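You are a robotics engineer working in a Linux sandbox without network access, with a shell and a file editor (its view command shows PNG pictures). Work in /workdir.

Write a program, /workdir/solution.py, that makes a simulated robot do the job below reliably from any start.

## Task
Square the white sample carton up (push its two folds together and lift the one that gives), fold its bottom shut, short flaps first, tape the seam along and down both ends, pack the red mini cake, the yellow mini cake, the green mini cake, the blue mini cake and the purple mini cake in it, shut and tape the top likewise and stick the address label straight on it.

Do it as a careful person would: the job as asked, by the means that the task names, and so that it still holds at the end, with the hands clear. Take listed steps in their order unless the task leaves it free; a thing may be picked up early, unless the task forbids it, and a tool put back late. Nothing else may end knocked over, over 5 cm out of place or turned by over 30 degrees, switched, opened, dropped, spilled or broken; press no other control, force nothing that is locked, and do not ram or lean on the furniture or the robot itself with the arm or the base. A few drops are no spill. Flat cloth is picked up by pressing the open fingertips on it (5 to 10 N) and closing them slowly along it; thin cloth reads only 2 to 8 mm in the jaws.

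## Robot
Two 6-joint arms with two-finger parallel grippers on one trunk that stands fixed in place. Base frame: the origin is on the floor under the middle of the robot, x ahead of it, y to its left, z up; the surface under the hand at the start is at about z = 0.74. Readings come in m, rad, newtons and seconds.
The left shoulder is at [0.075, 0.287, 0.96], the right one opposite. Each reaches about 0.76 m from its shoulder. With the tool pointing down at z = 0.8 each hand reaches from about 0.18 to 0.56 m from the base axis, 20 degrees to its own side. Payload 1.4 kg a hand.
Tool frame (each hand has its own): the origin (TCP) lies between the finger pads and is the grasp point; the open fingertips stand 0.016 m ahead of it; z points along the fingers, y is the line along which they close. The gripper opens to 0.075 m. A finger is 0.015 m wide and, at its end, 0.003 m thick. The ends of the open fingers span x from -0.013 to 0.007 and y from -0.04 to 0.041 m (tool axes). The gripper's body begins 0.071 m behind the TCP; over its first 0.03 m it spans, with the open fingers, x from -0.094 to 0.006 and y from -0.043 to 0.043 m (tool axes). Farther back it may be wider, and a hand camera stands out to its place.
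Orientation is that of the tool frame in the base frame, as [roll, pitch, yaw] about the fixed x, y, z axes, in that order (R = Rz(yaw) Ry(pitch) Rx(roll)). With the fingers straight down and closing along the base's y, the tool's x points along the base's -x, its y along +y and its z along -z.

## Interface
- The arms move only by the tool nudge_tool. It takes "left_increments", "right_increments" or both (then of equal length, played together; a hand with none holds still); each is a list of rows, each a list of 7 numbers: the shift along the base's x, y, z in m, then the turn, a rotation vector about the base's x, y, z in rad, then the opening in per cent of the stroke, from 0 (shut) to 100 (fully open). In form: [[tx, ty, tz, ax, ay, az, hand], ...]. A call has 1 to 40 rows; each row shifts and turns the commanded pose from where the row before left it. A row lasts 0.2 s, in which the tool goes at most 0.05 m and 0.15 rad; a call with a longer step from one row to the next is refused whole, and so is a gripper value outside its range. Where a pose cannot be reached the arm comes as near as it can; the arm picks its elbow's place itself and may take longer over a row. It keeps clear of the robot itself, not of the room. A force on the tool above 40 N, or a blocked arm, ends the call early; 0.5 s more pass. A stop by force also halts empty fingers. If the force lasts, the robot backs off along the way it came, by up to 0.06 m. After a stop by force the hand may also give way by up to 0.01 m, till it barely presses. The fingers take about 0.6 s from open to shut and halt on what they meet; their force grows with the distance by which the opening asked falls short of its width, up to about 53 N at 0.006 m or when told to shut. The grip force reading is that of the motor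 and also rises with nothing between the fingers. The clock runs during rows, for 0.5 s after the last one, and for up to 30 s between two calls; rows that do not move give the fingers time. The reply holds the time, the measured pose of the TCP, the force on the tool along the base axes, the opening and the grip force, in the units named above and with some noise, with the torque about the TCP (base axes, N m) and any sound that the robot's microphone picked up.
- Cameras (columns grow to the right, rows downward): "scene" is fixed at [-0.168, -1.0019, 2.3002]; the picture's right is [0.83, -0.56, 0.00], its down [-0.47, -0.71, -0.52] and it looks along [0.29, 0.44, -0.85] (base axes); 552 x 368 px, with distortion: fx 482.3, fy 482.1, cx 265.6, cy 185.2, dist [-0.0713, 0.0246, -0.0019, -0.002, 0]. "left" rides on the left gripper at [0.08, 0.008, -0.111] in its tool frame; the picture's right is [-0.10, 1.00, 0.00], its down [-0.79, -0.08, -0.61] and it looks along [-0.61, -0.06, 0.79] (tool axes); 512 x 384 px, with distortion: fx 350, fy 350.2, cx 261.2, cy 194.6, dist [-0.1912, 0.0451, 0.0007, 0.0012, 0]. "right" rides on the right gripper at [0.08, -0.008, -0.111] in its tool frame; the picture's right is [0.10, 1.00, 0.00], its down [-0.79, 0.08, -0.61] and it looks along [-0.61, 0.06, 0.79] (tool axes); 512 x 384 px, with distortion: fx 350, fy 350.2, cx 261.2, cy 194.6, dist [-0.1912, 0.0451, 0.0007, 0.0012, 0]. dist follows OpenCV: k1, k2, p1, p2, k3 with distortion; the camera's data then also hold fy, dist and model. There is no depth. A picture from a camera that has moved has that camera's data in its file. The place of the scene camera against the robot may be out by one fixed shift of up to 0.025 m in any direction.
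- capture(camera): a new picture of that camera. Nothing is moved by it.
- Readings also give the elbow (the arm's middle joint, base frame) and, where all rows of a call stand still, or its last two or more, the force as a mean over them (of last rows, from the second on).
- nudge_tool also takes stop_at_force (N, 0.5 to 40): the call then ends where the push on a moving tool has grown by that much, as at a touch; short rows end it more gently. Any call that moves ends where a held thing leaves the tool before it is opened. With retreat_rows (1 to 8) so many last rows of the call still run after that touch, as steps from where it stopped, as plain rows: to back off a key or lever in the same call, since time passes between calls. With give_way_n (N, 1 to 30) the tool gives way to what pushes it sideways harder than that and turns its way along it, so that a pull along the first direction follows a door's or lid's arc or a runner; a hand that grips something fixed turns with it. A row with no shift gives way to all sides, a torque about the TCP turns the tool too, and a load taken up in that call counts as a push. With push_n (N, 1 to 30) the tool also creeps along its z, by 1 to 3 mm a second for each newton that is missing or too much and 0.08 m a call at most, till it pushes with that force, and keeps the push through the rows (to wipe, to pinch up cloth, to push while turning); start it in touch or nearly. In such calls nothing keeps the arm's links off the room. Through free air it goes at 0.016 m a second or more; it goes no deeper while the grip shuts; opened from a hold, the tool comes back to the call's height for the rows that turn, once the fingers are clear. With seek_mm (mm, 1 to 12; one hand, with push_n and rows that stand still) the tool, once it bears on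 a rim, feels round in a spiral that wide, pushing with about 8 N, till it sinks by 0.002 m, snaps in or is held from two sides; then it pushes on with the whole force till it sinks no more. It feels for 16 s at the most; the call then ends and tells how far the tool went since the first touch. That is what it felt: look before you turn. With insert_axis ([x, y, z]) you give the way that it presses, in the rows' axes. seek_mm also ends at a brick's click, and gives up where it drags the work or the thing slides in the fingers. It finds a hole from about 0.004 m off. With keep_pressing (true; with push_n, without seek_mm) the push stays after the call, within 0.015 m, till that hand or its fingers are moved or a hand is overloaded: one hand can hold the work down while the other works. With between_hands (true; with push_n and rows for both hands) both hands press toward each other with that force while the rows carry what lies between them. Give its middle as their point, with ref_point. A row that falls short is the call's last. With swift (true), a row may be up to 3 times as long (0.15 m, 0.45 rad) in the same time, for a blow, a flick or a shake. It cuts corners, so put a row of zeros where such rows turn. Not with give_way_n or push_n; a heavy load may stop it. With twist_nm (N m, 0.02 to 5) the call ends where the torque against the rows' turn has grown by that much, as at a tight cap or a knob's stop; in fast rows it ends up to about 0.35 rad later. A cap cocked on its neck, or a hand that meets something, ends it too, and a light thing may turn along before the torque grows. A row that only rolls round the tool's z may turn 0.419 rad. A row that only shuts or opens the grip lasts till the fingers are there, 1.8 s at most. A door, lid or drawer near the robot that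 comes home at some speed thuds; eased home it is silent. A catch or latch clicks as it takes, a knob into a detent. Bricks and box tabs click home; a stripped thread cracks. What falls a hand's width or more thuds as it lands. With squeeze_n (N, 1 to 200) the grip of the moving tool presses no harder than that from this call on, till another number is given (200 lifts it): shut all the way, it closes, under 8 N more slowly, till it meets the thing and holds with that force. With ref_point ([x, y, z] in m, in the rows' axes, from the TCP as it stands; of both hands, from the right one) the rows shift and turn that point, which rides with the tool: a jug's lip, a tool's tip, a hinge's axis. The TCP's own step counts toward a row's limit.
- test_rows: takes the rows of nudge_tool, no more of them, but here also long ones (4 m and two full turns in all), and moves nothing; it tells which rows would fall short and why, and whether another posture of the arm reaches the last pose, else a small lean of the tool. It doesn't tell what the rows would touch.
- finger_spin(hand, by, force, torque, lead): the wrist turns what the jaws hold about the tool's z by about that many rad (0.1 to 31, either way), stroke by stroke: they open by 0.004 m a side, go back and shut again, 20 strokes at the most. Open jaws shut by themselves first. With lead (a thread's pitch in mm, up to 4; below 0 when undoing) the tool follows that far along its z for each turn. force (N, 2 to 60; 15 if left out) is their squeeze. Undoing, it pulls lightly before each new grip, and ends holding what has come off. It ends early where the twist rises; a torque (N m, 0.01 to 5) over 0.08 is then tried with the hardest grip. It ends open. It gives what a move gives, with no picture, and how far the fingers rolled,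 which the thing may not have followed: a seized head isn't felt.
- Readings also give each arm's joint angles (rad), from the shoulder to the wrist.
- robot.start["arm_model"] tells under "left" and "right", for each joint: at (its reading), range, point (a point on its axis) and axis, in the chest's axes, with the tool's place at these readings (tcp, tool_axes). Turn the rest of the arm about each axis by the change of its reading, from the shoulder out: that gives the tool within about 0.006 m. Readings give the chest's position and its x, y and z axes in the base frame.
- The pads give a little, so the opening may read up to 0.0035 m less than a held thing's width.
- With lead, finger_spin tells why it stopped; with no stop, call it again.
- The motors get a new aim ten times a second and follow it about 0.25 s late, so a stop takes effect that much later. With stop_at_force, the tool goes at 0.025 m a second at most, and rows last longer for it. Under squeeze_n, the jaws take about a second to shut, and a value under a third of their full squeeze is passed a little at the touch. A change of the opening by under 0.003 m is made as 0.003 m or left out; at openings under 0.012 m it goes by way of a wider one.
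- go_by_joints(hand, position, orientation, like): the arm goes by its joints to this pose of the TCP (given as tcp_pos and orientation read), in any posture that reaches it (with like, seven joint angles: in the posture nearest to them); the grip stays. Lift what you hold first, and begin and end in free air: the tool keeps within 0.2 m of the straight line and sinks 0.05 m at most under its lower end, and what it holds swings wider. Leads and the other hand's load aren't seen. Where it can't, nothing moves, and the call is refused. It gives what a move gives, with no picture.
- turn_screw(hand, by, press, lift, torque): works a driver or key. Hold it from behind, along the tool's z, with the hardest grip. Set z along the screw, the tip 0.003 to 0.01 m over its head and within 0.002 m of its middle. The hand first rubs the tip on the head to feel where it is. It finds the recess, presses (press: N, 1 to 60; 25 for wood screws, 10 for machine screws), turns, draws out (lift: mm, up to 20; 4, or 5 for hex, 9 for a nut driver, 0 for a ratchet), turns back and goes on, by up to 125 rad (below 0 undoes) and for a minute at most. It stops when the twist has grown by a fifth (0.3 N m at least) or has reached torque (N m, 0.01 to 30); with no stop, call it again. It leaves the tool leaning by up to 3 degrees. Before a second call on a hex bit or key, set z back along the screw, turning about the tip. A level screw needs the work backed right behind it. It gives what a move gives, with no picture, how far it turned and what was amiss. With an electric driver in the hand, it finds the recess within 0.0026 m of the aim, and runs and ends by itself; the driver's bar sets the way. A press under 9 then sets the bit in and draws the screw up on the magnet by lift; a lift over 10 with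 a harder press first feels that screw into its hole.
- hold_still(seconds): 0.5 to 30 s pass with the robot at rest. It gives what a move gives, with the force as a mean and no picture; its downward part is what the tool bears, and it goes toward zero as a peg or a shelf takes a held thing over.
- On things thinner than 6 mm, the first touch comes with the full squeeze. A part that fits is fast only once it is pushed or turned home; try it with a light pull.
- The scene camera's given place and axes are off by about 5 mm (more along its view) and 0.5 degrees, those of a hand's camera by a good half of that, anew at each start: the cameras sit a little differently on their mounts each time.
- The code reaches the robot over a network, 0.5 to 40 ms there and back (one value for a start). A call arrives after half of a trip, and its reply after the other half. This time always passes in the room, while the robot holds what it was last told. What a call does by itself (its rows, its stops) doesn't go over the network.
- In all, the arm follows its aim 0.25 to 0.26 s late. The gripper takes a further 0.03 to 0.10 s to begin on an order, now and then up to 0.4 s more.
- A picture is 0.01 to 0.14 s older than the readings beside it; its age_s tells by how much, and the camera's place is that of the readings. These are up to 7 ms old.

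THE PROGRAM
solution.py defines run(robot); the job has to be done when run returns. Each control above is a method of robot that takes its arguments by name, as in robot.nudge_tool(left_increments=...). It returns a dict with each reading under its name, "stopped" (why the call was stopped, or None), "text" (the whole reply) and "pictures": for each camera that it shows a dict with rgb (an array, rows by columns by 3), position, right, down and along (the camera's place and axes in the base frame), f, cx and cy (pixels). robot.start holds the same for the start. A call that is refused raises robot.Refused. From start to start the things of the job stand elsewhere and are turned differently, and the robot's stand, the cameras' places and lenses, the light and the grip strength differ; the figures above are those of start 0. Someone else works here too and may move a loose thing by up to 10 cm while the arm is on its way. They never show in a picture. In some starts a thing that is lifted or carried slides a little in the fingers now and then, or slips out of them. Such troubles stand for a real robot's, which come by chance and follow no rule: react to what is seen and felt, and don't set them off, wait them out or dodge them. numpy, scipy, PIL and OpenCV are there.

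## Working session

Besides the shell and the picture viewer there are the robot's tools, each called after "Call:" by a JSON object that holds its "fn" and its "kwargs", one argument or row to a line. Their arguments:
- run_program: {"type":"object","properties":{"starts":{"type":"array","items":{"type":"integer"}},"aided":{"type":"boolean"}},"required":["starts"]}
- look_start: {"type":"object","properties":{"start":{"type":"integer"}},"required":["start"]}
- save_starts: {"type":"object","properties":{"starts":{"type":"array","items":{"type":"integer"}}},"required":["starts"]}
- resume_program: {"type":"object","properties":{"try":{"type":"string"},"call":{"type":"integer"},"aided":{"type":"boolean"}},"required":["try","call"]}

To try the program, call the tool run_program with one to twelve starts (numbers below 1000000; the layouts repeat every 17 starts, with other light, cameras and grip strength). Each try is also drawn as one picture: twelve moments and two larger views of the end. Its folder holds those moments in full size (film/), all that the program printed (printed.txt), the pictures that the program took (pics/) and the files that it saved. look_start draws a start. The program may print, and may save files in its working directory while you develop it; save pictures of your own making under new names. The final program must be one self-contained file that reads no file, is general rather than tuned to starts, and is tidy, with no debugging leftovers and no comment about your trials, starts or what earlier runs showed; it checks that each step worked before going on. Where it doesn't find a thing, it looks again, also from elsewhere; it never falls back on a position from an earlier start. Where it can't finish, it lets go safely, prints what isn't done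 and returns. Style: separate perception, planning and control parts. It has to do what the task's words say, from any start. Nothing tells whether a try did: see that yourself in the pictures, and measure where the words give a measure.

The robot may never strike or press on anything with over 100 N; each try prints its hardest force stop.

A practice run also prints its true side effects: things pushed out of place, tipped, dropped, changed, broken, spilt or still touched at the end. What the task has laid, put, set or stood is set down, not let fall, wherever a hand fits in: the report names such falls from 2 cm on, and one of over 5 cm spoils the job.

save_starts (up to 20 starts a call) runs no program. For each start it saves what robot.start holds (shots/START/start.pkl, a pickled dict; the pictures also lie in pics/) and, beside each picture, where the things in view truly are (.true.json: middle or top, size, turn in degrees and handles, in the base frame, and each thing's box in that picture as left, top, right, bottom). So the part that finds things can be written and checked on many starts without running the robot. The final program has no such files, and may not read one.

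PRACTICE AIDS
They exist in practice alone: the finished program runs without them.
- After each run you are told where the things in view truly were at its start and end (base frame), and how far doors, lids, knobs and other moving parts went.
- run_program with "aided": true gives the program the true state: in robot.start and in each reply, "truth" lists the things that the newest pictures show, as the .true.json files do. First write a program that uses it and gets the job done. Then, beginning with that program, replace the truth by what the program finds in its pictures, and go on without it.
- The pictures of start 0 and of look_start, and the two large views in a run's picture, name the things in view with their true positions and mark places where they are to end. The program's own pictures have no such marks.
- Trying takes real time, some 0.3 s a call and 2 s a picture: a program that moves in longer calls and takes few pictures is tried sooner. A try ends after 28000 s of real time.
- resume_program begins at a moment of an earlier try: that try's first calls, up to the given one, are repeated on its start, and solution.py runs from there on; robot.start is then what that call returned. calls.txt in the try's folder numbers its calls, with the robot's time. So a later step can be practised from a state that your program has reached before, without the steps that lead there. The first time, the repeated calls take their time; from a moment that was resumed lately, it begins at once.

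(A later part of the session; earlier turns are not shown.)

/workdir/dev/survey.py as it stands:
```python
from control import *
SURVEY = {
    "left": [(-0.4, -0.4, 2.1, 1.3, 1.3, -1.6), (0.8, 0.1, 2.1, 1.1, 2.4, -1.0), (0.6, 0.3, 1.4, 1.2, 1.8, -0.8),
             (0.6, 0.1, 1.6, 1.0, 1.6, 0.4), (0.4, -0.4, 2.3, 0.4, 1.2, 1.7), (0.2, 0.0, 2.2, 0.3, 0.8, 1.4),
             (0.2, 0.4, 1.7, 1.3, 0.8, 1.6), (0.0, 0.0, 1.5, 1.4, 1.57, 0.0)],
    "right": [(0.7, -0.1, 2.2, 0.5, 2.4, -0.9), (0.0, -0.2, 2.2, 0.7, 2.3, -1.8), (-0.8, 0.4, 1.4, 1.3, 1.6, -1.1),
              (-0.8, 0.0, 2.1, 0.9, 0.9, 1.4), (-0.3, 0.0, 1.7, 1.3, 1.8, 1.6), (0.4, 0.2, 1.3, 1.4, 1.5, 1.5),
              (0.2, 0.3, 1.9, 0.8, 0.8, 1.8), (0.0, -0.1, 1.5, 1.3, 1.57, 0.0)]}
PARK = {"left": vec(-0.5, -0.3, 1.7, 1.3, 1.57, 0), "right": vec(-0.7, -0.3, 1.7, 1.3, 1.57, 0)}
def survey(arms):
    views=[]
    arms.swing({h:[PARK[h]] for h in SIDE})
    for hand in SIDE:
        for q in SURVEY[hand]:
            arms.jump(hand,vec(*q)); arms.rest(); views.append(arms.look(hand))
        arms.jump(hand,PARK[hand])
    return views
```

```bash
cd /workdir/dev && cat plans.py things.py
```

```text
from mover import *


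# =====================================================================================
# Planning: the motions of each step
# =====================================================================================
STEEP = ATTITUDES[ATTITUDES[:, 2, 2] < -0.75]
FLAP_ENTRY, PINCH_OPENING, OFF_FLAP = 0.052, 0.035, pose((0, 0, 0.046))
STANDING = ("feeder", "bench", "trunk")
WORKING_YAW, TAPING_YAW, TURNING_YAW = -85 * DEG, -60 * DEG, -102 * DEG


def plan_view(arms, hand, target, direction, distance=0.42):
    """A pose from which the hand's camera looks at the target, as nearly as can be along the direction."""
    sight = unit(vec(-0.47, -0.046 * SIDE[hand], 0.88))
    options = []
    for reach in (distance, distance - 0.07):
        poses = poses_at([target], ATTITUDES, vec(0.08, 0, -0.111) + reach * sight)[0]
        options.append(poses[ATTITUDES @ sight @ unit(direction) > 0.6])
    poses = np.concatenate(options)
    merits = arms.merits(hand, poses, STROKE, alone=False, ends=0) - 0.1
    other, radii = arms.spheres(OTHER[hand], arms.aimed(OTHER[hand]))
    eyes = poses[:, :3, 3] + poses[:, :3, :3] @ vec(0.08, 0, -0.111)
    line = eyes[:, None] + np.linspace(0.1, 0.7, 7)[:, None] * (target - eyes)[:, None]
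    hidden = np.clip(0.05 - gaps_between((line, np.zeros(7)), (other, radii)), 0, 0.1)
    swing = np.abs(arms.model[hand].rough_joints(poses) - arms.posture(hand)).max(1)
    liking = 0.4 * poses[:, :3, :3] @ sight @ unit(direction) - 0.025 * swing - 2 * hidden + 0.3 * np.linalg.norm(eyes - target, axis=1)
    return best(poses, merits, "look", 0.2, np.where(merits > 0, liking, -9))


def plan_drag(arms, carton, goal, spots):
    """Closed fingertips on spots of the carton's upper side, and their paths as they take it to the goal."""
    cartons = [carton.moved_to(between(carton.T, goal, part)) for part in np.linspace(0, 1, 4)]
    poses = {hand: poses_at([c.at(*spot) for c in cartons], STEEP) for hand, spot in spots.items()}
    merits = {hand: [np.minimum(arms.merits(hand, row, 0, ("carton", "table"), c.blocks(), ends=4), -0.62 - STEEP[:, 2, 2])
                     for row, c in zip(poses[hand], cartons)] for hand in spots}
    if len(spots) == 2:
        return smoothest_pair(arms, poses, merits, 0)
    path, merit = smoothest(poses["right"], merits["right"])
    return {"right": path}, merit


def clearance(arms, points, names):
    """The least distance between points and the named things."""
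    return min(block.distance(points).min() for name in names for block in arms.things[name].blocks())


def fold_tool(hand, flat, along_wall, height):
    """A closed fingertip on the middle line of the flat carton, measured from the middle of its lower long wall."""
    place, yaw = footing(flat)
    u, tilt = heading(yaw), {"left": 32, "right": 25}[hand] * DEG
    return placed(frame(SIDE[hand] * u * np.sin(tilt) - EZ * np.cos(tilt), x=cross(u, EZ)), TIP, tf(on_table(place, yaw), (along_wall, 0, height)))


def on_arc(flat, angle):
    """The right hand on the carton's right fold when the short walls stand at this angle (degrees)."""
    return fold_tool("right", flat, LENGTH / 2 + 0.169 * np.cos(angle * DEG), 0.002 + 0.169 * np.sin(angle * DEG))


def squaring_poses(flat):
    return {"left": np.array([fold_tool("left", flat, *spot) for spot in ((-0.137, 0.004), (-0.12, 0.004), (-0.16, 0.05), (-0.22, 0.12))]),
            "right": np.array([fold_tool("right", flat, 0.31, 0.007)] + [on_arc(flat, angle) for angle in (20, 60, 100, 138)])}


def squaring_sweep(flat):
    return np.concatenate([lying_carton(*footing(flat), shear * DEG).points() for shear in (88, 0, -48)])


def standing_site(arms, yaw):
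    """The pose on the table at which the standing carton is best worked on."""
    sites = [on_table((x, y), yaw) for x in np.arange(0.41, 0.5, 0.01) for y in np.arange(-0.29, -0.235, 0.01)]
    merits = []
    for site in sites:
        points = Carton(site @ pose(TOP * EZ)).points()
        merits.append(10 * min(clearance(arms, points, STANDING), arms.things["bench"].inside(points).min() + 0.035))
    return best(sites, merits, "stand the carton", 0.25, [-norm(site[:2, 3] - (0.43, -0.24)) for site in sites])


def plan_squaring_site(arms, flat):
    """The flat carton at the nearest place where it can be squared and then stood up."""
    here, movable = footing(flat), [name for name in arms.things if name not in (*STANDING, "table")]
    sites = [here] + [(vec(x, y), yaw * DEG) for x in np.arange(0.35, 0.5, 0.02) for y in np.arange(-0.25, -0.16, 0.02) for yaw in (-100, -90, -80)]
    sites.sort(key=lambda site: norm(site[0] - here[0]) + 0.2 * abs(site[1] - here[1]))
    stand, found = standing_site(arms, WORKING_YAW), (-9, flat)
    with arms.ignoring(movable):
        for place, yaw in sites:
            there = lying_carton(place, yaw, FLAT)
            merit = 10 * min(clearance(arms, squaring_sweep(there), STANDING), arms.things["bench"].inside(np.r_[place, 0]) - 0.08)
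            for hand, poses in squaring_poses(there).items():
                if merit > found[0]:
                    merit = min(merit, arms.merits(hand, poses, 0, ("table",)).min())
            if merit > found[0]:
                merit = min(merit, plan_stand_up(arms, lying_carton(place, yaw, 0), stand, HEIGHT / 2 + FLAP)[2] + 0.05)
            if merit > found[0]:
                found = (merit, there)
            if merit > (0.06 if place is here[0] else 0.13):
                break
    require(found[0], "square the carton")
    return flat if separation(found[1], flat) < 0.012 else found[1]


def plan_stand_up(arms, carton, site, foot):
    """The right hand's path as it holds the upper flap and rolls the lying carton onto its far end, which is `foot`
    from the middle. Returns the pose that meets the flap, the path, its merit and the carton at the end."""
    corner, apex = vec(0, -(WIDTH + CARD) / 2, -foot), np.arctan2(foot + 0.05, 0.175)
    first, yaw, last = azimuth(carton.T[:3, 0]), azimuth(site[:3, 0]), tf(site, (0, corner[1], 0))
    start = tf(pose((*carton.T[:2, 3], TABLE_Z - corner[1]), lying(first)), corner)
    tips = np.r_[np.linspace(0, apex, 5), np.linspace(apex, PI / 2, 5)[1:]]
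    cartons = [carton.moved_to(placed(lying(first + (yaw - first) * part) @ rx(-tip), corner, start + (last - start) * part))
               for tip, part in zip(tips, np.minimum(1, tips / apex))]
    slopes = np.arange(0, 125, 5) * DEG
    grips = np.array([pose((0, side, 0.065), frame(vec(0, np.sin(slant * DEG), -np.cos(slant * DEG)), y=flip * EX))
                      for side in (-0.04, 0, 0.04) for slant in range(-45, 46, 15) for flip in (1, -1)])
    merits = np.full((len(tips), len(grips), len(slopes)), -1.0)
    for row, c, tip in zip(merits, cartons, tips):
        lead = np.interp(tip, [0, apex, PI / 2], [0, 18 * DEG, -25 * DEG])
        fit = (slopes - tip > lead - 1e-6) & (slopes - tip < (31 if tip == 0 else 46) * DEG)
        flaps = np.array([c.flap(FAR_FLAP, tip - slope) for slope in slopes[fit]])
        row[:, fit] = arms.merits("right", flaps[None] @ grips[:, None], 0.02, ("carton",), c.blocks((FAR_FLAP,)), ends=6)
    meets = np.array([[pose((carton.flap(FAR_FLAP) @ grip)[:3, 3], (cartons[0].flap(FAR_FLAP, -slope) @ grip)[:3, :3]) for slope in slopes[:7]]
                      for grip in grips])
    for back in (0, FLAP_ENTRY):
        merits[0, :, :7] = np.minimum(merits[0, :, :7], arms.merits("right", drawn_back(meets, back), 0.05, ("carton",)) - 0.05)
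    k, chosen, merit = roomiest(merits, 6)
    return meets[k, chosen[0]], [c.flap(FAR_FLAP, tip - slopes[j]) @ grips[k] for c, tip, j in zip(cartons, tips, chosen)], merit, cartons[-1]


def plan_lay_down(arms, carton, ahead=0.08):
    """Both hands' paths as they hold the upside-down carton by its end walls and lay it on its far wall."""
    axis, R = vec(0, -0.065, -0.028), carton.T[:3, :3]
    way = [(carton.at(*axis) + rise * EZ + part * ahead * R[:, 1], tip * DEG)
           for rise, part, tip in ((0, 0, 0), (0.045, 0.25, 20), (0.09, 0.4, 55), (0.092, 0.4, 75), (0.05, 1, 90))]
    cartons = [carton.moved_to(placed(R @ rx(-tip), axis, point)) for point, tip in way]
    poses, merits = {}, {}
    for hand, side in SIDE.items():
        attitudes = cone(side * R[:, 0], (15, 25, 33))
        poses[hand] = np.array([poses_at([point - side * END * R[:, 0]], attitudes @ rz(-side * tip))[0] for point, tip in way])
        merits[hand] = np.min([arms.merits(hand, row, 0, ("carton",), c.blocks(), ends=4) for row, c in zip(poses[hand], cartons)], 0)
        merits[hand] = np.minimum(merits[hand], attitudes[:, :, 2] @ R[:, 0] * side - 0.6)
    return (*best_pair(arms, poses, merits, 0), cartons[-1])


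def flap_grips(key, leans=(0,)):
    """Pinches of a flap's free edge in the flap's frame, by (manner, slant along the edge)."""
    half = (WIDTH, LENGTH)[key[1]] / 2 - 0.025
    return np.array([[placed(ry(lean * DEG) @ frame(vec(0, np.sin(slant), -np.cos(slant)), y=flip * EX), TIP, (0, side, 0.06))
                      for slant in np.arange(-80, 81, 10) * DEG] for side in np.linspace(-half, half, 7) for flip in (1, -1) for lean in leans])


def pinch_merits(arms, hand, key, grips, cartons, loose):
    """Merits of pinches for holding a flap in all these states of the carton, and for coming and going in the loose ones."""
    return np.min([arms.merits(hand, c.flap(key) @ grips, 0.004, ("carton",), c.blocks((key,))) for c in cartons] +
                  [arms.merits(hand, c.flap(key) @ shift @ grips, PINCH_OPENING, ("carton",), c.blocks((key,)), ends=0)
                   for c in loose for shift in (np.eye(4), OFF_FLAP)] +
                  [arms.merits(hand, loose[0].flap(key) @ grips, 0.004, ("carton",), loose[0].blocks(), ends=12)], 0)


def plan_spread(arms, carton, site, angle):
    """Both hands' paths as they hold the long flaps, slide the carton to the site and bend the flaps outward,
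    and the carton as they leave it."""
    there = Carton(raised(site, carton.T[2, 3] - TABLE_Z), carton.flaps)
    cartons = [carton, there] + [there.folded({key: part * angle for key in LONG_FLAPS}) for part in (0.5, 1)]
    poses, merits = {}, {}
    for hand, key in zip(SIDE, (FAR_FLAP, NEAR_FLAP)):
        grips = flap_grips(key, (0, 10)).reshape(-1, 4, 4)
        poses[hand] = np.array([carton.flap(key) @ OFF_FLAP] + [c.flap(key) for c in cartons] + [cartons[2].flap(key) @ OFF_FLAP])[:, None] @ grips
        merits[hand] = pinch_merits(arms, hand, key, grips, cartons, cartons[::2])
    paths, merit = best_pair(arms, poses, merits, PINCH_OPENING)
    require(merit, "spread the long flaps")
    return paths, cartons[2]


def plan_fold(arms, hand, carton, key, last):
    """One hand folds a flap to the last angle (degrees): it pinches it and rolls it half way, then opens and presses on
    with the outer fingertip. Returns the poses of the pinch, the steps of the fingertip and their merit."""
    def at(angle):
        return carton.folded({key: angle * DEG})

    grips = flap_grips(key)
    pinched = [at(angle) for angle in np.linspace(carton.flaps[key] / DEG, 55, 4)]
    stages = [(59, 12, 0.022), (66, 38, 0.036), (80, 70, 0.04), (min(last, 100), 95, 0.04)] + [(last, last, 0.02)] * (last > 100)
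    merits, steps = [pinch_merits(arms, hand, key, grips, pinched, pinched[:1])], []
    for angle, lag, opening in stages:
        tips = TIP + grips[..., 0, 1, None] * opening / 2 * EY
        poses = np.array([[at(angle).flap(key) @ placed(ry(lag * DEG) @ grip[:3, :3], tip, tf(grip, TIP) + CARD / 2 * EX)
                           for grip, tip in zip(*row)] for row in zip(grips, tips)])
        merits.append(arms.merits(hand, poses, opening, ("carton",), at(angle).blocks((key,) * (lag < 60)), ends=4 * (lag >= 60)))
        steps.append((poses, tips, opening))
    k, slants, merit = roomiest(np.array(merits), 2)
    return ([T @ grips[k, slants[0]] for T in [carton.flap(key) @ OFF_FLAP] + [c.flap(key) for c in pinched]],
            [Step(poses[k, j], -3.5 * EZ, tips[k, j], opening) for (poses, tips, opening), j in zip(steps, slants[1:])], merit)


def plan_press(arms, hand, carton, spots, opening=0.0, beside=None, what="press on the carton", alone=True):
    """Fingertips that press on the shut carton at one of the spots; open ones stand astride the seam."""
    u, v, up = carton.T[:3, :3].T
    attitudes = ATTITUDES[ATTITUDES[:, 2, 2] < -0.55]
    if opening:
        attitudes = np.array([frame(u * np.sin(lean) - up * np.cos(lean), y=flip * v) for lean in np.arange(-30, 60, 5) * DEG for flip in (1, -1)])
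    poses = poses_at([carton.at(x, y, TOP + 0.002) for x, y in spots], attitudes).reshape(-1, 4, 4)
    top = [Block(carton.T, (-END, END), (-WIDTH / 2, WIDTH / 2), (-TOP, TOP))]
    merits = np.minimum(*(arms.merits(hand, T, opening, ("carton",), top, alone, ends=4) for T in (poses, pose(0.05 * EZ) @ poses)))
    if beside is not None:
        merits = kept_apart(arms, hand, poses, merits, opening, beside)
    return best(poses, merits, what, 0.25, -0.03 * poses[:, 2, 2])


def gun_grip(slant, along_handle, flip):
    return pose((along_handle, 0.032, -0.007), frame(vec(np.sin(slant * DEG), 0, -np.cos(slant * DEG)), x=flip * EX))


TAPING_GRIP = gun_grip(12, -0.188, 1)
CARRYING_GRIPS = np.array([TAPING_GRIP] + [gun_grip(slant, along_handle, -1) for slant, along_handle in ((10, -0.215), (25, -0.2), (40, -0.195))])


def gun_merits(arms, gun, grips):
    poses = gun.T @ grips
    return np.minimum(*(arms.merits("right", T, 0.045, ("gun", "table"), gun.blocks()[:2]) for T in (poses, pose(0.06 * EZ) @ poses)))


def gun_upright(carton, x, z, raised):
    """The gun with its roller at (x, z) on the seam's plane, rolling toward -x, the handle raised so many degrees from that way."""
    ahead = -unit(carton.T[:3, 0] * vec(1, 1, 0))
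    return pose(carton.at(x, 0, z), frame(cross(EZ, ahead), x=-np.cos(raised * DEG) * ahead - np.sin(raised * DEG) * EZ))


def cake_grips(tilts, yaws):
    """Poses of the tool in a cake's frame: the fingers close level, and the tool tilts about that line."""
    return np.array([pose((0, 0, 0.029), rz(yaw * DEG) @ ry(tilt * DEG) @ FINGERS_DOWN) for tilt in tilts for yaw in yaws])


CAKE_OPENING, CAKE_TILTS, CAKE_YAWS = 0.075, (-50, -40, -30, -20, -10, 0, 10, 20), range(0, 360, 15)


def cake_merits(arms, hand, name, T):
    """Merits by (tilt, yaw) of the grips on a cake that stands at T."""
    poses = T @ cake_grips(CAKE_TILTS, CAKE_YAWS)
    table = np.minimum(*(arms.merits(hand, P, CAKE_OPENING, (name,), ends=0) * 1.5 for P in (pose(0.008 * EZ) @ poses, pose(0.06 * EZ) @ poses)))
    return table.reshape(len(CAKE_TILTS), -1)


def plan_packing(arms, name, carton, spot):
    """For each tilt of the grip, the right hand's roomiest way to set a cake down on a spot in the carton: poses and merits."""
    base = carton.T @ pose((*spot, CARD / 2 - SHORT_HEIGHT / 2))
    leans = (0, -8, 8, -15, 15)
    grips = cake_grips(CAKE_TILTS, CAKE_YAWS)
    poses = np.array([[base @ turned(shifted(grip, Cake.RADIUS * abs(np.sin(lean * DEG)) * EZ), expm(cross(grip[:3, 1], EZ) * lean * DEG), (0, 0, 0.02))
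                       for lean in leans] for grip in grips])
    walls = [block for key, block in zip(range(99), carton.blocks([key for key in carton.flaps if key[0] == -1]))]
    merits = np.min([arms.merits("right", pose(rise * EZ) @ poses, 0.066, ("carton", name), walls, ends=0) for rise in (0.004, 0.04, 0.09, 0.14, 0.2)], 0)
    merits = (np.minimum(merits, 0.25) - 0.003 * np.abs(leans)).reshape(len(CAKE_TILTS), -1)
    return poses.reshape(len(CAKE_TILTS), -1, 4, 4)[np.arange(len(merits)), merits.argmax(1)], merits.max(1)


LABEL_GRIPS = np.array([pose((0.001 - Feeder.LABEL[0] / 2, 0, 0), frame(rz(skew * DEG) @ ry(pitch * DEG) @ EX, y=flip * EZ))
                        for skew in (0, -15, 15, -30, 30) for pitch in (20, 30) for flip in (1, -1)])


def label_on(carton, back=0.0, height=0.0, pitch=0.0):
    """The frame of the label as it is brought onto the middle of the carton's top, held at its left end."""
    half = Feeder.LABEL[0] / 2
    return carton.T @ pose((-half - 0.015 - back, 0, TOP + height), ry(pitch * DEG)) @ pose((half, 0, 0))


def plan_gun_move(arms, gun, places, liking, taping=False):
    """A grip on the gun and one of the places (guns) to put it; for taping, one where the taping grip fits."""
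    others = [name for name in arms.things if name not in ("gun", "table")]
    first, found = gun_merits(arms, gun, CARRYING_GRIPS), (-9, None, None)
    for k in np.argsort(-np.asarray(liking)):
        place = places[k]
        merit = 10 * min(clearance(arms, place.points(), others), arms.things["bench"].inside(tf(place.T, Gun.CENTRE)) - 0.07)
        if merit > found[0]:
            merits = gun_merits(arms, place, CARRYING_GRIPS)
            both = np.minimum(first, merits)
            merit = min(merit, both.max(), merits[0] if taping else 9)
            if merit > found[0]:
                found = (merit, CARRYING_GRIPS[both.argmax()], place)
        if found[0] > 0.08:
            break
    require(found[0], "move the tape gun")
    return found[1:]


def gun_places(yaws):
    return [Gun.lying_at((x, y), yaw * DEG) for x in np.arange(0.36, 0.53, 0.02) for y in np.arange(-0.72, -0.55, 0.02) for yaw in yaws]


def separation(a, b):
    """How far apart two places of a thing are, with turns counted in."""
    return norm(tf(a.T, a.MIDDLE) - tf(b.T, b.MIDDLE)) + 0.1 * norm(difference(a.T, b.T)[3:])


WALL_RUN, TOP_RUN = END + Gun.ROLLER, TOP + Gun.ROLLER
TAPE_PATH = [
    # roller x, z; least and most raise of the handle; force along x, z
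    (WALL_RUN + 0.035, TOP - 0.055, 115, 135, 0, 0),
    (WALL_RUN + 0.005, TOP - 0.055, 115, 135, 0, 0),
    (WALL_RUN, TOP - 0.055, 115, 135, -4.5, 0),
    (WALL_RUN, TOP - 0.03, 115, 135, -4.5, 1),
    (WALL_RUN, TOP - 0.003, 110, 130, -4, 1),
    (WALL_RUN - 0.002, TOP_RUN + 0.001, 105, 120, -2, 1),
    (END - 0.004, TOP_RUN + 0.003, 95, 110, -1, -1),
    (END - 0.016, TOP_RUN, 85, 100, -1, -7),
    (END - 0.05, TOP_RUN, 80, 100, -1, -9),
    (0.03, TOP_RUN, 80, 100, -1, -11),
    (-0.02, TOP_RUN, 70, 95, -1, -11),
    (-0.065, TOP_RUN, 60, 90, -1, -10),
    (-0.1, TOP_RUN, 50, 75, -1, -6),
    (-END + 0.003, TOP_RUN, 35, 50, -0.5, -3),
    (-WALL_RUN + 0.002, TOP_RUN - 0.003, 30, 40, 0.5, -1.5),
    (-WALL_RUN, TOP - 0.008, 25, 35, 2.5, -0.7),
    (-WALL_RUN, TOP - 0.035, 25, 30, 3.5, -0.7),
    (-WALL_RUN, TOP - 0.065, 25, 30, 3.5, -0.7)]
HAND_OVER = 9


def plan_taping(arms, carton, grip):
    """The raise of the gun's handle (degrees) at each point of the tape's path, and the least merit."""
    raises = np.arange(25, 140, 5)
    merits = []
    for x, z, least, most, _, _ in TAPE_PATH:
        row = arms.merits("right", [gun_upright(carton, x, z, raised) @ grip for raised in raises], 0.022, ("carton", "gun"), ends=0)
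        merits.append([np.where((raises >= least) & (raises <= most), np.minimum(row, 0.25) - 0.0005 * np.abs(raises - (least + most) / 2), -1)])
    _, chosen, merit = roomiest(np.array(merits), 6)
    return raises[chosen], merit
from planning import *


# =====================================================================================
# The things of the job
# =====================================================================================
LENGTH, WIDTH, HEIGHT, FLAP, CARD = 0.2435, 0.1735, 0.101, 0.086, 0.0035
SHORT_HEIGHT = HEIGHT - 2 * CARD
END, TOP = (LENGTH + CARD) / 2, (HEIGHT + CARD) / 2
LEFT_FLAP, RIGHT_FLAP, NEAR_FLAP, FAR_FLAP = (1, 0, -1), (1, 0, 1), (1, 1, -1), (1, 1, 1)
LONG_FLAPS, SHORT_FLAPS = (NEAR_FLAP, FAR_FLAP), (LEFT_FLAP, RIGHT_FLAP)
FLAT = 88 * DEG


class Carton:
    """The carton's frame lies in its middle, x along the seam and z through the end that is being worked on.
    Flaps are named (end, axis, side); their angles count inward from the wall. Shear is what it lacks of being square."""
    MIDDLE = vec(0, 0, 0)

    def __init__(self, T, flaps=None, shear=0.0):
        self.T, self.shear = T, shear
        self.flaps = dict(flaps or {(end, axis, side): 0.0 for end in (1, -1) for axis in (0, 1) for side in (1, -1)})

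    def at(self, x, y, z):
        return tf(self.T, (x, y, z))

    def moved_to(self, T):
        return Carton(T, self.flaps, self.shear)

    def folded(self, flaps):
        return Carton(self.T, {**self.flaps, **flaps}, self.shear)

    def other_end(self):
        """The same carton with its frame turned to the other end."""
        flaps = {(-end, axis, -side if axis else side): angle for (end, axis, side), angle in self.flaps.items()}
        return Carton(self.T @ pose(R=rx(PI)), flaps, -self.shear)

    def hinge(self, end, axis, side):
        """Frame on a flap's crease: x outward, z along the wall toward the flap."""
        skew = rz(-self.shear)
        if axis:
            middle, outward = skew[:, 1] * WIDTH / 2 * side + end * HEIGHT / 2 * EZ, side * EY
        else:
            middle, outward = EX * LENGTH / 2 * side + end * SHORT_HEIGHT / 2 * EZ, side * skew[:, 0]
        return self.T @ pose(middle, frame(end * EZ, x=outward))

    def flap(self, key, angle=None):
        """The crease's frame, turned inward with its flap."""
        return self.hinge(*key) @ pose(R=ry(-(self.flaps[key] if angle is None else angle)))

    def blocks(self, without=()):
        blocks = []
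        for key in self.flaps:
            half = (WIDTH, LENGTH)[key[1]] / 2
            if key[0] == 1:
                blocks.append(Block(self.hinge(*key), (-CARD / 2, CARD / 2), (-half, half), (-HEIGHT, 0)))
            if key not in without:
                blocks.append(Block(self.flap(key), (-CARD / 2, CARD / 2), (-half, half), (0, FLAP)))
        return blocks

    def points(self):
        """Points on the outlines of the walls and flaps."""
        outline = np.array([(0, y, z) for y in np.linspace(-1, 1, 7) for z in (-1, 0, 1)])
        return np.concatenate([tf(block.T, outline * block.half) for block in self.blocks()])


def on_table(place, yaw=0.0, height=0.0):
    return pose((place[0], place[1], TABLE_Z + height), rz(yaw))


def lying(yaw):
    """Axes of a carton that lies on a long wall with its working end toward the robot."""
    return rz(yaw) @ rx(PI / 2)


def lying_carton(place, yaw, shear, flaps=None):
    """A carton on its long wall, the middle of that wall at the place."""
    middle = vec(np.sin(shear) * WIDTH / 2, CARD / 2 + max(0.003, np.cos(shear) * WIDTH / 2), 0)
    return Carton(pose((place[0], place[1], TABLE_Z), lying(yaw)) @ pose(middle), flaps, shear)


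def footing(carton):
    """Place and yaw of the wall on which a carton lies."""
    return carton.at(-np.sin(carton.shear) * WIDTH / 2, 0, 0)[:2], azimuth(carton.T[:3, 0])


class Gun:
    """The tape gun's frame lies in its roller, x from the handle to the roller, y toward the roll and z along the roller."""
    MASS, CENTRE, MIDDLE = 0.42, vec(-0.125, 0.045, 0), vec(-0.1415, 0.0505, 0)
    ROLLER, HALF_WIDTH = 0.012, 0.029
    BALLS = np.vstack([balls((0, 0, -0.015), (0, 0, 0.015), 0.015, 2), balls((-0.03, 0.012, 0), (-0.055, 0.015, 0), 0.027, 2),
                       [np.r_[vec(-0.1045, 0.059, 0) + 0.031 * heading(a), 0.029] for a in np.arange(8) * PI / 4],
                       balls((-0.15, 0.005, -0.011), (-0.15, 0.09, -0.011), 0.018, 3), balls((-0.17, 0.032, 0), (-0.283, 0.032, 0), 0.017, 5)])

    def __init__(self, T):
        self.T = T

    @classmethod
    def lying_at(cls, place, yaw):
        return cls(on_table(place, yaw, cls.HALF_WIDTH) @ pose(-cls.MIDDLE))

    def points(self):
        return tf(self.T, [(x, y, z) for z in (-0.025, 0.025) for x, y in (
            (0.012, 0), (-0.02, 0.04), (-0.06, -0.005), (-0.06, 0.09), (-0.1045, 0.113), (-0.15, 0.095), (-0.15, 0), (-0.22, 0.032), (-0.295, 0.032))])

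    def blocks(self):
        return [Block(self.T, (-0.158, -0.05), (0.0, 0.113), (-0.029, 0.029)), Block(self.T, (-0.06, 0.012), (-0.012, 0.04), (-0.029, 0.029)),
                Block(self.T, (-0.295, -0.15), (0.021, 0.043), (-0.029, 0.017))]


class Cake:
    """A mini cake; its frame lies in the middle of its base."""
    RADIUS, HEIGHT = 0.0275, 0.04
    BALLS = np.array([np.r_[0.009 * heading(a)[:2], 0.02, 0.02] for a in np.arange(4) * PI / 2])

    def __init__(self, T):
        self.T = T

    def blocks(self):
        return [self]

    def distance(self, points):
        local = tf(inv(self.T), points)
        outside = np.stack([np.hypot(local[..., 0], local[..., 1]) - self.RADIUS, np.abs(local[..., 2] - self.HEIGHT / 2) - self.HEIGHT / 2], -1)
        return np.sqrt((np.maximum(outside, 0) ** 2).sum(-1)) + np.minimum(outside.max(-1), 0)


class Feeder:
    """The label feeder; its frame lies in the middle of the label, x from the free end inward."""
    LABEL, HEIGHT = vec(0.114, 0.076), 0.075

    def __init__(self, T):
        self.T = T

    def blocks(self):
        return [Block(self.T, (-0.033, 0.087), (-0.06, 0.06), (-self.HEIGHT, 0)), Block(self.T, (-0.057, 0.057), (-0.038, 0.038), (-0.001, 0.001))]


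class Bench:
    """The free part of the table: its frame lies on the near edge, x inward; the board's foot stands `depth` behind it."""

    def __init__(self, T, depth):
        self.T, self.depth = T, depth

    def inside(self, points):
        """How far points lie behind the near edge."""
        return tf(inv(self.T), points)[..., 0]

    def edge(self, y):
        return -self.inside(vec(0, y, 0)) / self.T[0, 0]

    def blocks(self):
        return [Block(self.T @ pose((self.depth, 0, 0), ry(12 * DEG)), (0, 0.3), (-1, 1), (-0.1, 0.45))]


def carried(T, spheres):
    return np.c_[tf(T, spheres[:, :3]), spheres[:, 3]]
```

```bash
cd /workdir/dev && cat control.py mover.py planning.py
```

```text
from views import *


# =====================================================================================
# Control: moving the arms
# =====================================================================================
STROKE = 0.075
TIP = vec(0, 0, 0.016)
STIFFNESS = vec(80, 80, 80, 10, 10, 10)


class Step:
    """A true pose of the tool, the force that it is to exert there at one of its points, and its opening."""

    def __init__(self, T, force=(0, 0, 0), at=TIP, opening=None, torque=(0, 0, 0)):
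        self.T, self.at, self.opening = T, at, opening
        self.wrench = np.r_[force, cross(T[:3, :3] @ at, force) + torque]

    def shifted(self, shift):
        step = Step(shifted(self.T, shift), at=self.at, opening=self.opening)
        step.wrench = self.wrench
        return step

    def toward(self, other, part):
        step = Step(moved(self.T, difference(self.T, other.T) * part), opening=self.opening + (other.opening - self.opening) * part)
        step.wrench = self.wrench + (other.wrench - self.wrench) * part
        return step


def jacobian(hand, q):
    T, places, axes = chain(hand, q)
    return np.c_[np.cross(axes, T[:3, 3] - places), axes].T


class Arms:
    """Both arms, moved in true coordinates through their calibrated models."""

    def __init__(self, robot):
        self.robot = robot
        self.reading = robot.start
        self.model = {hand: ArmModel(hand) for hand in SIDE}
        self.aim, self.goal, self.bias = {}, {}, {hand: np.zeros(3) for hand in SIDE}
        for hand in SIDE:
            self.stay(hand, STROKE)

    def stay(self, hand, opening=None):
        """Take the place where the hand has got to as its aim."""
        self.aim[hand] = self.read_pose(hand)
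        self.goal[hand] = Step(self.where(hand), opening=self.goal[hand].opening if opening is None else opening)

    def adopt(self, models):
        self.model = models
        for hand in SIDE:
            self.goal[hand].T = models[hand].true_pose(inverse(hand, self.aim[hand]))

    def joints(self, hand):
        return np.delete(np.array(self.reading[hand + "_joint angles"], float), 2)

    def read_pose(self, hand):
        return pose(self.reading[hand + "_tcp_pos"], Rotation.from_euler("xyz", self.reading[hand + "_orientation"]).as_matrix())

    def where(self, hand):
        """The true pose of the tool."""
        return self.model[hand].true_pose(self.joints(hand))

    def aimed(self, hand):
        return self.goal[hand].T

    def width(self, hand):
        return self.reading[hand + "_grip_width"]

    def force(self, hand):
        return np.array(self.reading[hand + "_contact_force"], float)

    def pushing(self, hand, at=TIP):
        """The force that the tool exerts at one of its points, judged by how far the joints have given way."""
        q = self.joints(hand)
        J, T, (mass, centre) = jacobian(hand, q), forward(hand, q), self.model[hand].load
        torques = STIFFNESS * (inverse(hand, self.aim[hand]) - q) - J.T @ Step(T, 9.81 * mass * EZ, centre).wrench
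        J = J[:3] + np.cross(J[3:].T, T[:3, :3] @ at).T
        friction = vec(0.5, 0.8, 0.8, 0.2, 0.12, 0.12)
        return np.linalg.lstsq(J.T / friction[:, None], torques / friction, rcond=None)[0]

    def look(self, camera):
        picture = self.robot.capture(camera=camera)["pictures"][camera]
        return View(picture, camera, self.joints(camera), self.model[camera]) if camera in SIDE else View(picture)

    def command_for(self, hand, step):
        q = self.model[hand].joints_for(step.T)
        if min((q - JOINT_LOW).min(), (JOINT_HIGH - q).min()) < -0.01:
            raise Failure("a pose is beyond the reach of the %s arm" % hand)
        mass, centre = self.model[hand].load
        q = q + jacobian(hand, q).T @ (step.wrench + Step(step.T, 9.81 * mass * EZ, centre).wrench) / STIFFNESS
        return forward(hand, np.clip(q, JOINT_LOW + 0.002, JOINT_HIGH - 0.002))

    def play(self, steps, **options):
        """Send equally long lists of steps, one per hand. Returns why the motion was cut short, or None."""
        commands = {hand: [self.command_for(hand, step) for step in steps[hand]] for hand in steps}
        for first in range(0, max(map(len, steps.values())), 40):
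            arguments = dict(options)
            for hand in steps:
                rows = arguments[hand + "_increments"] = []
                for T, step in zip(commands[hand][first:first + 40], steps[hand][first:]):
                    rows.append(difference(self.aim[hand], T).tolist() + [100 * min(1, max(0, step.opening / STROKE))])
                    self.aim[hand], self.goal[hand] = T, step
            self.reading = self.robot.nudge_tool(**arguments)
            reason = self.reading["stopped"] or ("out of reach" if "out of reach" in self.reading["text"] else None)
            if reason:
                for hand in steps:
                    self.stay(hand)
                return reason
        return None

    def follow(self, paths, speed=0.12, turn=0.5, rest=0, **options):
        """Lead each hand through its poses or steps, all hands in step, at up to speed (m/s) and turn (rad/s)."""
        count = max(map(len, paths.values()))
        paths = {hand: [self.goal[hand]] + [s if isinstance(s, Step) else Step(s) for s in list(path) + [path[-1]] * (count - len(path))]
                 for hand, path in paths.items()}
        seconds = np.full(count, 1e-6)
        for hand, path in paths.items():
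            for k, (a, b) in enumerate(zip(path, path[1:])):
                b.opening = a.opening if b.opening is None else b.opening
                d, sent = difference(a.T, b.T), difference(self.command_for(hand, a), self.command_for(hand, b))
                seconds[k] = max(seconds[k], norm(d[:3]) / speed, norm(d[3:]) / turn, norm(sent[:3]) / 0.21, norm(sent[3:]) / 0.64,
                                 norm(b.wrench[:3] - a.wrench[:3]) / 15, abs(b.opening - a.opening) / 0.125)
        clock = np.r_[0, np.cumsum(seconds)]
        rows = int(np.ceil(clock[-1] / 0.2))
        places = np.interp(np.r_[np.arange(1, rows + 1) / rows, [1] * rest] * clock[-1], clock, np.arange(count + 1))
        return self.play({hand: [path[k].toward(path[k + 1], place - k) for place in places for k in [min(int(place), count - 1)]]
                          for hand, path in paths.items()}, **options)

    def go(self, hand, *path, **options):
        return self.follow({hand: path}, **options)

    def postures_along(self, hand, postures, count=40):
        """Evenly spaced postures from the present one through the given ones."""
        postures = [self.model[hand].joints_for(self.aimed(hand))] + list(postures)
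        knots = np.r_[0, np.cumsum([np.abs(b - a).max() + 1e-9 for a, b in zip(postures, postures[1:])])]
        return np.array([np.interp(np.linspace(0, knots[-1], count + 1)[1:], knots, joint) for joint in np.transpose(postures)]).T

    def swing(self, routes, opening=None, speed=0.21, turn=0.64):
        """Move by the joints through lists of postures, both hands at once."""
        paths = {}
        for hand, postures in routes.items():
            along, self.bias[hand] = self.postures_along(hand, postures), np.zeros(3)
            start, end = self.goal[hand].opening, (opening or {}).get(hand, self.goal[hand].opening)
            paths[hand] = [Step(self.model[hand].true_pose(q), opening=width) for q, width in zip(along, np.linspace(start, end, len(along)))]
        return self.follow(paths, speed, turn)

    def jump(self, hand, q):
        """A quick move of an empty hand through free air."""
        T = forward(hand, q)
        self.reading = self.robot.go_by_joints(hand=hand, position=T[:3, 3].tolist(), like=np.insert(q, 2, 0).tolist(),
                                               orientation=Rotation.from_matrix(T[:3, :3]).as_euler("xyz").tolist())
        self.aim[hand], self.goal[hand] = T, Step(self.model[hand].true_pose(q), opening=self.goal[hand].opening)
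        if self.reading["stopped"]:
            self.stay(hand)
        return self.reading["stopped"]

    def grip(self, hand, opening, rows=3, **options):
        step = self.goal[hand].toward(self.goal[hand], 0)
        step.opening = opening
        return self.play({hand: [step] * rows}, **options)

    def rest(self, seconds=0.5):
        self.reading = self.robot.hold_still(seconds=seconds)

    def settle(self, targets, tolerance=0.0015, tries=3):
        """Make up for the joints' friction till the tools truly stand at their targets."""
        for _ in range(tries):
            errors = {hand: difference(self.where(hand), T) for hand, T in targets.items()}
            off = {hand: d for hand, d in errors.items() if norm(d[:3]) > tolerance or norm(d[3:]) > 10 * tolerance}
            if not off:
                break
            self.follow({hand: [moved(self.aimed(hand), 0.8 * d)] for hand, d in off.items()})

    def track(self, legs, free=np.eye(3), gain=0.6, **options):
        """Follow legs of steps, one leg a call, and make up along the free directions for where the tools fall short."""
        for leg in legs:
            stop = self.follow({hand: [step.shifted(self.bias[hand]) for step in steps] for hand, steps in leg.items()}, **options)
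            if stop:
                raise Failure("an arm was stopped: %s" % stop)
            for hand, steps in leg.items():
                short = tf(steps[-1].T, steps[-1].at) - tf(self.where(hand), steps[-1].at)
                self.bias[hand] = np.clip(self.bias[hand] + gain * (short @ np.transpose(free)) @ free, -0.03, 0.03)
from search import *


class Mover(Arms):
    """Arms that find their own way among the known things."""

    def __init__(self, robot):
        super().__init__(robot)
        self.things = {"table": TABLE, "trunk": TRUNK}
        self.held = {hand: np.zeros((0, 4)) for hand in SIDE}

    def blocks(self, without=()):
        return [block for name, thing in self.things.items() if name not in without for block in thing.blocks()]

    @contextlib.contextmanager
    def ignoring(self, names):
        """Plan as if these things were gone."""
        known = self.things
        self.things = {name: thing for name, thing in known.items() if name not in names}
        try:
            yield
        finally:
            self.things = known

    def shape(self, hand, opening=None):
        return np.vstack([hand_balls(hand, self.goal[hand].opening if opening is None else opening), self.held[hand]])

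    def posture(self, hand):
        return self.model[hand].joints_for(self.aimed(hand))

    def spheres(self, hand, poses, opening=None):
        return arm_balls(self.model[hand], self.model[hand].rough_joints(np.asarray(poses)), self.shape(hand, opening))

    def room(self, hand, opening=None, without=(), alone=False):
        other = OTHER[hand]
        return Room(self.model[hand], self.shape(hand, opening), self.blocks(without), None if alone else self.spheres(other, self.aimed(other)))

    def merits(self, hand, poses, opening=None, without=(), touched=(), alone=True, ends=2):
        """How roomy each pose is: the least of joint margin (rad) and clearance (dm).
        The fingers' ends count for nothing, and the hand may come close to the touched blocks."""
        poses = np.asarray(poses)
        postures = self.model[hand].rough_joints(poses.reshape(-1, 4, 4))
        merits = joint_margin(postures)
        reached = merits > -0.05
        if reached.any():
            room = self.room(hand, opening, without, alone)
            room.in_hand = room.in_hand[ends:]
            room_merits = 10 * room.clearance(postures[reached])
            if touched:
                room_merits = np.minimum(room_merits, 0.05 + 20 * gaps(*arm_balls(room.model, postures[reached], room.in_hand), touched))
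            merits[reached] = np.minimum(merits[reached], room_merits)
        return merits.reshape(poses.shape[:-2])

    def way(self, hand, target, opening):
        q = self.model[hand].joints_for(target) if np.ndim(target) == 2 else target
        if joint_margin(q) < -0.1:
            raise Failure("a pose is beyond the reach of the %s arm" % hand)
        return self.room(hand, max(self.goal[hand].opening, opening)).route(self.posture(hand), q)

    def travel(self, targets, opening=None, **options):
        """Move hands to postures or poses, round whatever is in the way; both at once where they stay well apart."""
        opening = {hand: self.goal[hand].opening if opening is None else opening[hand] if isinstance(opening, dict) else opening for hand in targets}
        waiting = list(targets)
        while waiting:
            routes = {hand: route for hand in waiting for route in [self.way(hand, targets[hand], opening[hand])] if route}
            if not routes:
                stuck = OTHER[waiting[0]]
                if len(waiting) < 2 or norm(self.posture(stuck) - PARK[stuck]) < 0.01:
                    raise Failure("the %s arm has no free way" % waiting[0])
                self.travel({stuck: PARK[stuck]})
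                continue
            if len(routes) == 2:
                a, b = (arm_balls(self.model[hand], self.postures_along(hand, routes[hand]), self.shape(hand, STROKE)) for hand in SIDE)
                if min(gaps_between((a[0][i], a[1]), (b[0][j], b[1])).min() for i, j in (np.s_[5:, :-5], np.s_[:, :], np.s_[:-5, 5:])) < 0.03:
                    del routes["left"]
            stop = self.swing(routes, opening, **options)
            if stop:
                raise Failure("an arm was stopped on its way: %s" % stop)
            waiting = [hand for hand in waiting if hand not in routes]

    def take(self, hand, spheres, mass=0.0, centre=(0, 0, 0)):
        """From now on the hand carries these spheres and this mass, given in the tool frame."""
        self.held[hand], self.model[hand].load = spheres, (mass, np.asarray(centre, float))

    def let_go(self, hand, opening):
        self.take(hand, np.zeros((0, 4)))
        self.grip(hand, opening)
from survey import *


# =====================================================================================
# Planning: clearances and paths
# =====================================================================================
def balls(a, b, radius, count):
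    """A row of spheres (x, y, z, radius) from a to b."""
    return np.c_[np.linspace(a, b, count), np.full(count, radius)]


def hand_balls(hand, opening):
    """Spheres that cover the gripper and its camera in the tool frame; the first four are the fingers' ends."""
    half = opening / 2
    fingers = [(x, side * (half + y), z, r) for x, y, z, r in (
        (-0.002, 0, 0.011, 0.005), (-0.004, 0, -0.004, 0.009), (-0.009, 0.001, -0.024, 0.014), (-0.008, 0.007, -0.052, 0.015),
        (-0.035, 0.007, -0.052, 0.015), (-0.06, 0.007, -0.066, 0.013)) for side in (-1, 1)]
    body = [(x, y, -0.088, 0.02) for x in (-0.012, -0.044, -0.076) for y in (-0.027, 0, 0.027)]
    camera = vec(0.08, 0.008 * SIDE[hand], -0.115)
    return np.vstack([fingers, body, balls((-0.044, 0, -0.125), (-0.044, 0, -0.18), 0.038, 3),
                      balls((0, 0, -0.112), camera, 0.008, 5)[:-1], np.r_[camera, 0.018]])


def turns(axis, angles):
    """Rotations about a coordinate axis by many angles."""
    i, j = (axis + 1) % 3, (axis + 2) % 3
    R = np.zeros((len(angles), 3, 3))
    R[:, axis, axis] = 1
    R[:, i, i] = R[:, j, j] = np.cos(angles)
    R[:, j, i] = np.sin(angles)
    R[:, i, j] = -R[:, j, i]
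    return R


def arm_balls(model, postures, in_hand):
    """Centres (posture, sphere, xyz) and radii of the spheres of a hand and of its arm."""
    s, q = -SIDE[model.hand], np.atleast_2d(postures) + model.zeros
    R = turns(2, s * q[:, 0])
    shoulder = arm_base(model.hand) + 0.02 * R[:, :, 0]
    R = R @ turns(1, q[:, 1])
    elbow = shoulder + 0.264 * R[:, :, 2]
    R = R @ turns(1, q[:, 2] - PI / 2)
    heel, knuckle = elbow + 0.06 * R[:, :, 2] + 0.06 * R[:, :, 0], elbow + R @ vec(0.245, 0, 0.06)
    R = R @ turns(1, q[:, 3])
    wrist = knuckle + 0.074 * R[:, :, 0]
    motor = wrist + 0.066 * R[:, :, 2]
    R = R @ turns(2, -s * (q[:, 4] - PI / 2)) @ turns(0, s * q[:, 5]) @ TOOL_AXES
    tool = wrist[:, None] + (in_hand[:, :3] + WRIST_TO_TCP) @ R.transpose(0, 2, 1)
    links = ([motor, (motor + knuckle) / 2] + list(np.linspace(knuckle, heel, 5)) + list(np.linspace(elbow, shoulder, 5)[:3]))
    radii = [0.04, 0.036] + [0.042] * 5 + [0.048] * 3
    return tf(model.base, np.concatenate([tool, np.stack(links, 1)], 1)), np.r_[in_hand[:, 3], radii]


class Block:
    """A box-shaped obstacle, given by its range along each axis of a frame."""

    def __init__(self, T, x, y, z):
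        self.T, self.half = T @ pose(np.mean([x, y, z], 1)), np.abs(np.diff([x, y, z]).ravel()) / 2

    def distance(self, points):
        outside = np.abs((points - self.T[:3, 3]) @ self.T[:3, :3]) - self.half
        return np.sqrt((np.maximum(outside, 0) ** 2).sum(-1)) + np.minimum(outside.max(-1), 0)


class Solid(list):
    """Blocks that stand fixed."""

    def blocks(self):
        return self


TABLE = Solid([Block(np.eye(4), (-2, 2), (-2, 2), (0, TABLE_Z))])
TRUNK = Solid([Block(np.eye(4), (-0.3, 0.163), (-0.44, 0.44), (0.7, 0.863)), Block(np.eye(4), (-0.1, 0.04), (-0.055, 0.055), (0.8, 2))])


def gaps(centres, radii, blocks):
    """For each posture, the least distance between its spheres and the blocks."""
    return np.min([(block.distance(centres) - radii).min(-1) for block in blocks], 0)


def gaps_between(a, b):
    """For each posture, the least distance between two sets of spheres."""
    (A, ra), (B, rb) = a, b
    square = (A ** 2).sum(-1)[:, :, None] + (B ** 2).sum(-1)[:, None] - 2 * A @ B.transpose(0, 2, 1)
    return (np.sqrt(np.maximum(square, 0)) - ra[:, None] - rb).min((1, 2))


class Room:
    """Judges the postures of one arm among the obstacles and beside the other arm."""

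    def __init__(self, model, in_hand, blocks, other=None):
        self.model, self.in_hand, self.blocks, self.other = model, in_hand, blocks, other

    def clearance(self, postures):
        centres, radii = own = arm_balls(self.model, postures, self.in_hand)
        column = np.tile(arm_base(self.model.hand) - vec(0, 0.07)[:, None] * EZ, (len(centres), 1, 1))
        root = np.concatenate([centres[:, -3:], column], 1), vec(0.06, 0.06, 0.06, 0.074, 0.055)
        count = len(self.in_hand)
        gap = np.minimum(gaps(*own, self.blocks), gaps_between((centres[:, :count], radii[:count]), root))
        return gap if self.other is None else np.minimum(gap, gaps_between(own, self.other))

    def route(self, start, goal, wanted=0.025, tries=600):
        """Postures that lead from start to goal by straight joint moves, or None."""
        ends, spare = np.array([start, goal]), self.clearance([start, goal]) - 0.003

        def free(a, b):
            q = np.linspace(a, b, int(np.abs(b - a).max() / 0.04) + 2)
            needed = np.minimum(wanted, (spare + 0.04 * np.abs(q[:, None] - ends).max(-1)).min(1))
            return bool((self.clearance(q) >= needed).all())

        if free(start, goal):
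            return [goal]
        random = np.random.default_rng(0)
        trees = [[start]], [[goal]]
        for k in range(tries):
            centre = start + (goal - start) * random.random() + vec(0, -0.25, -0.1, 0, 0, 0)
            target = np.clip(centre + random.normal(0, min(0.8, 0.2 + k / 200), 6), JOINT_LOW + 0.08, JOINT_HIGH - 0.08)
            target[2] = max(target[2], 0.7)
            reached = []
            for tree in trees:
                path = min(tree, key=lambda path: norm(path[-1] - target))
                for part in (1, 0.4):
                    q = path[-1] + (target - path[-1]) * part
                    if free(path[-1], q):
                        tree.append(path + [q])
                        reached += [tree[-1]] * (part == 1)
                        break
            if len(reached) == 2:
                path = reached[0] + reached[1][-2::-1]
                for _ in range(3):
                    path = [q for a, b in zip(path, path[1:]) for q in (a, (a + b) / 2)] + [goal]
                    short, k = [start], 0
                    while k < len(path) - 1:
                        k = next(j for j in range(len(path) - 1, k, -1) if j == k + 1 or free(path[k], path[j]))
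                        short.append(path[k])
                    path = short
                return path[1:]
        return None
```

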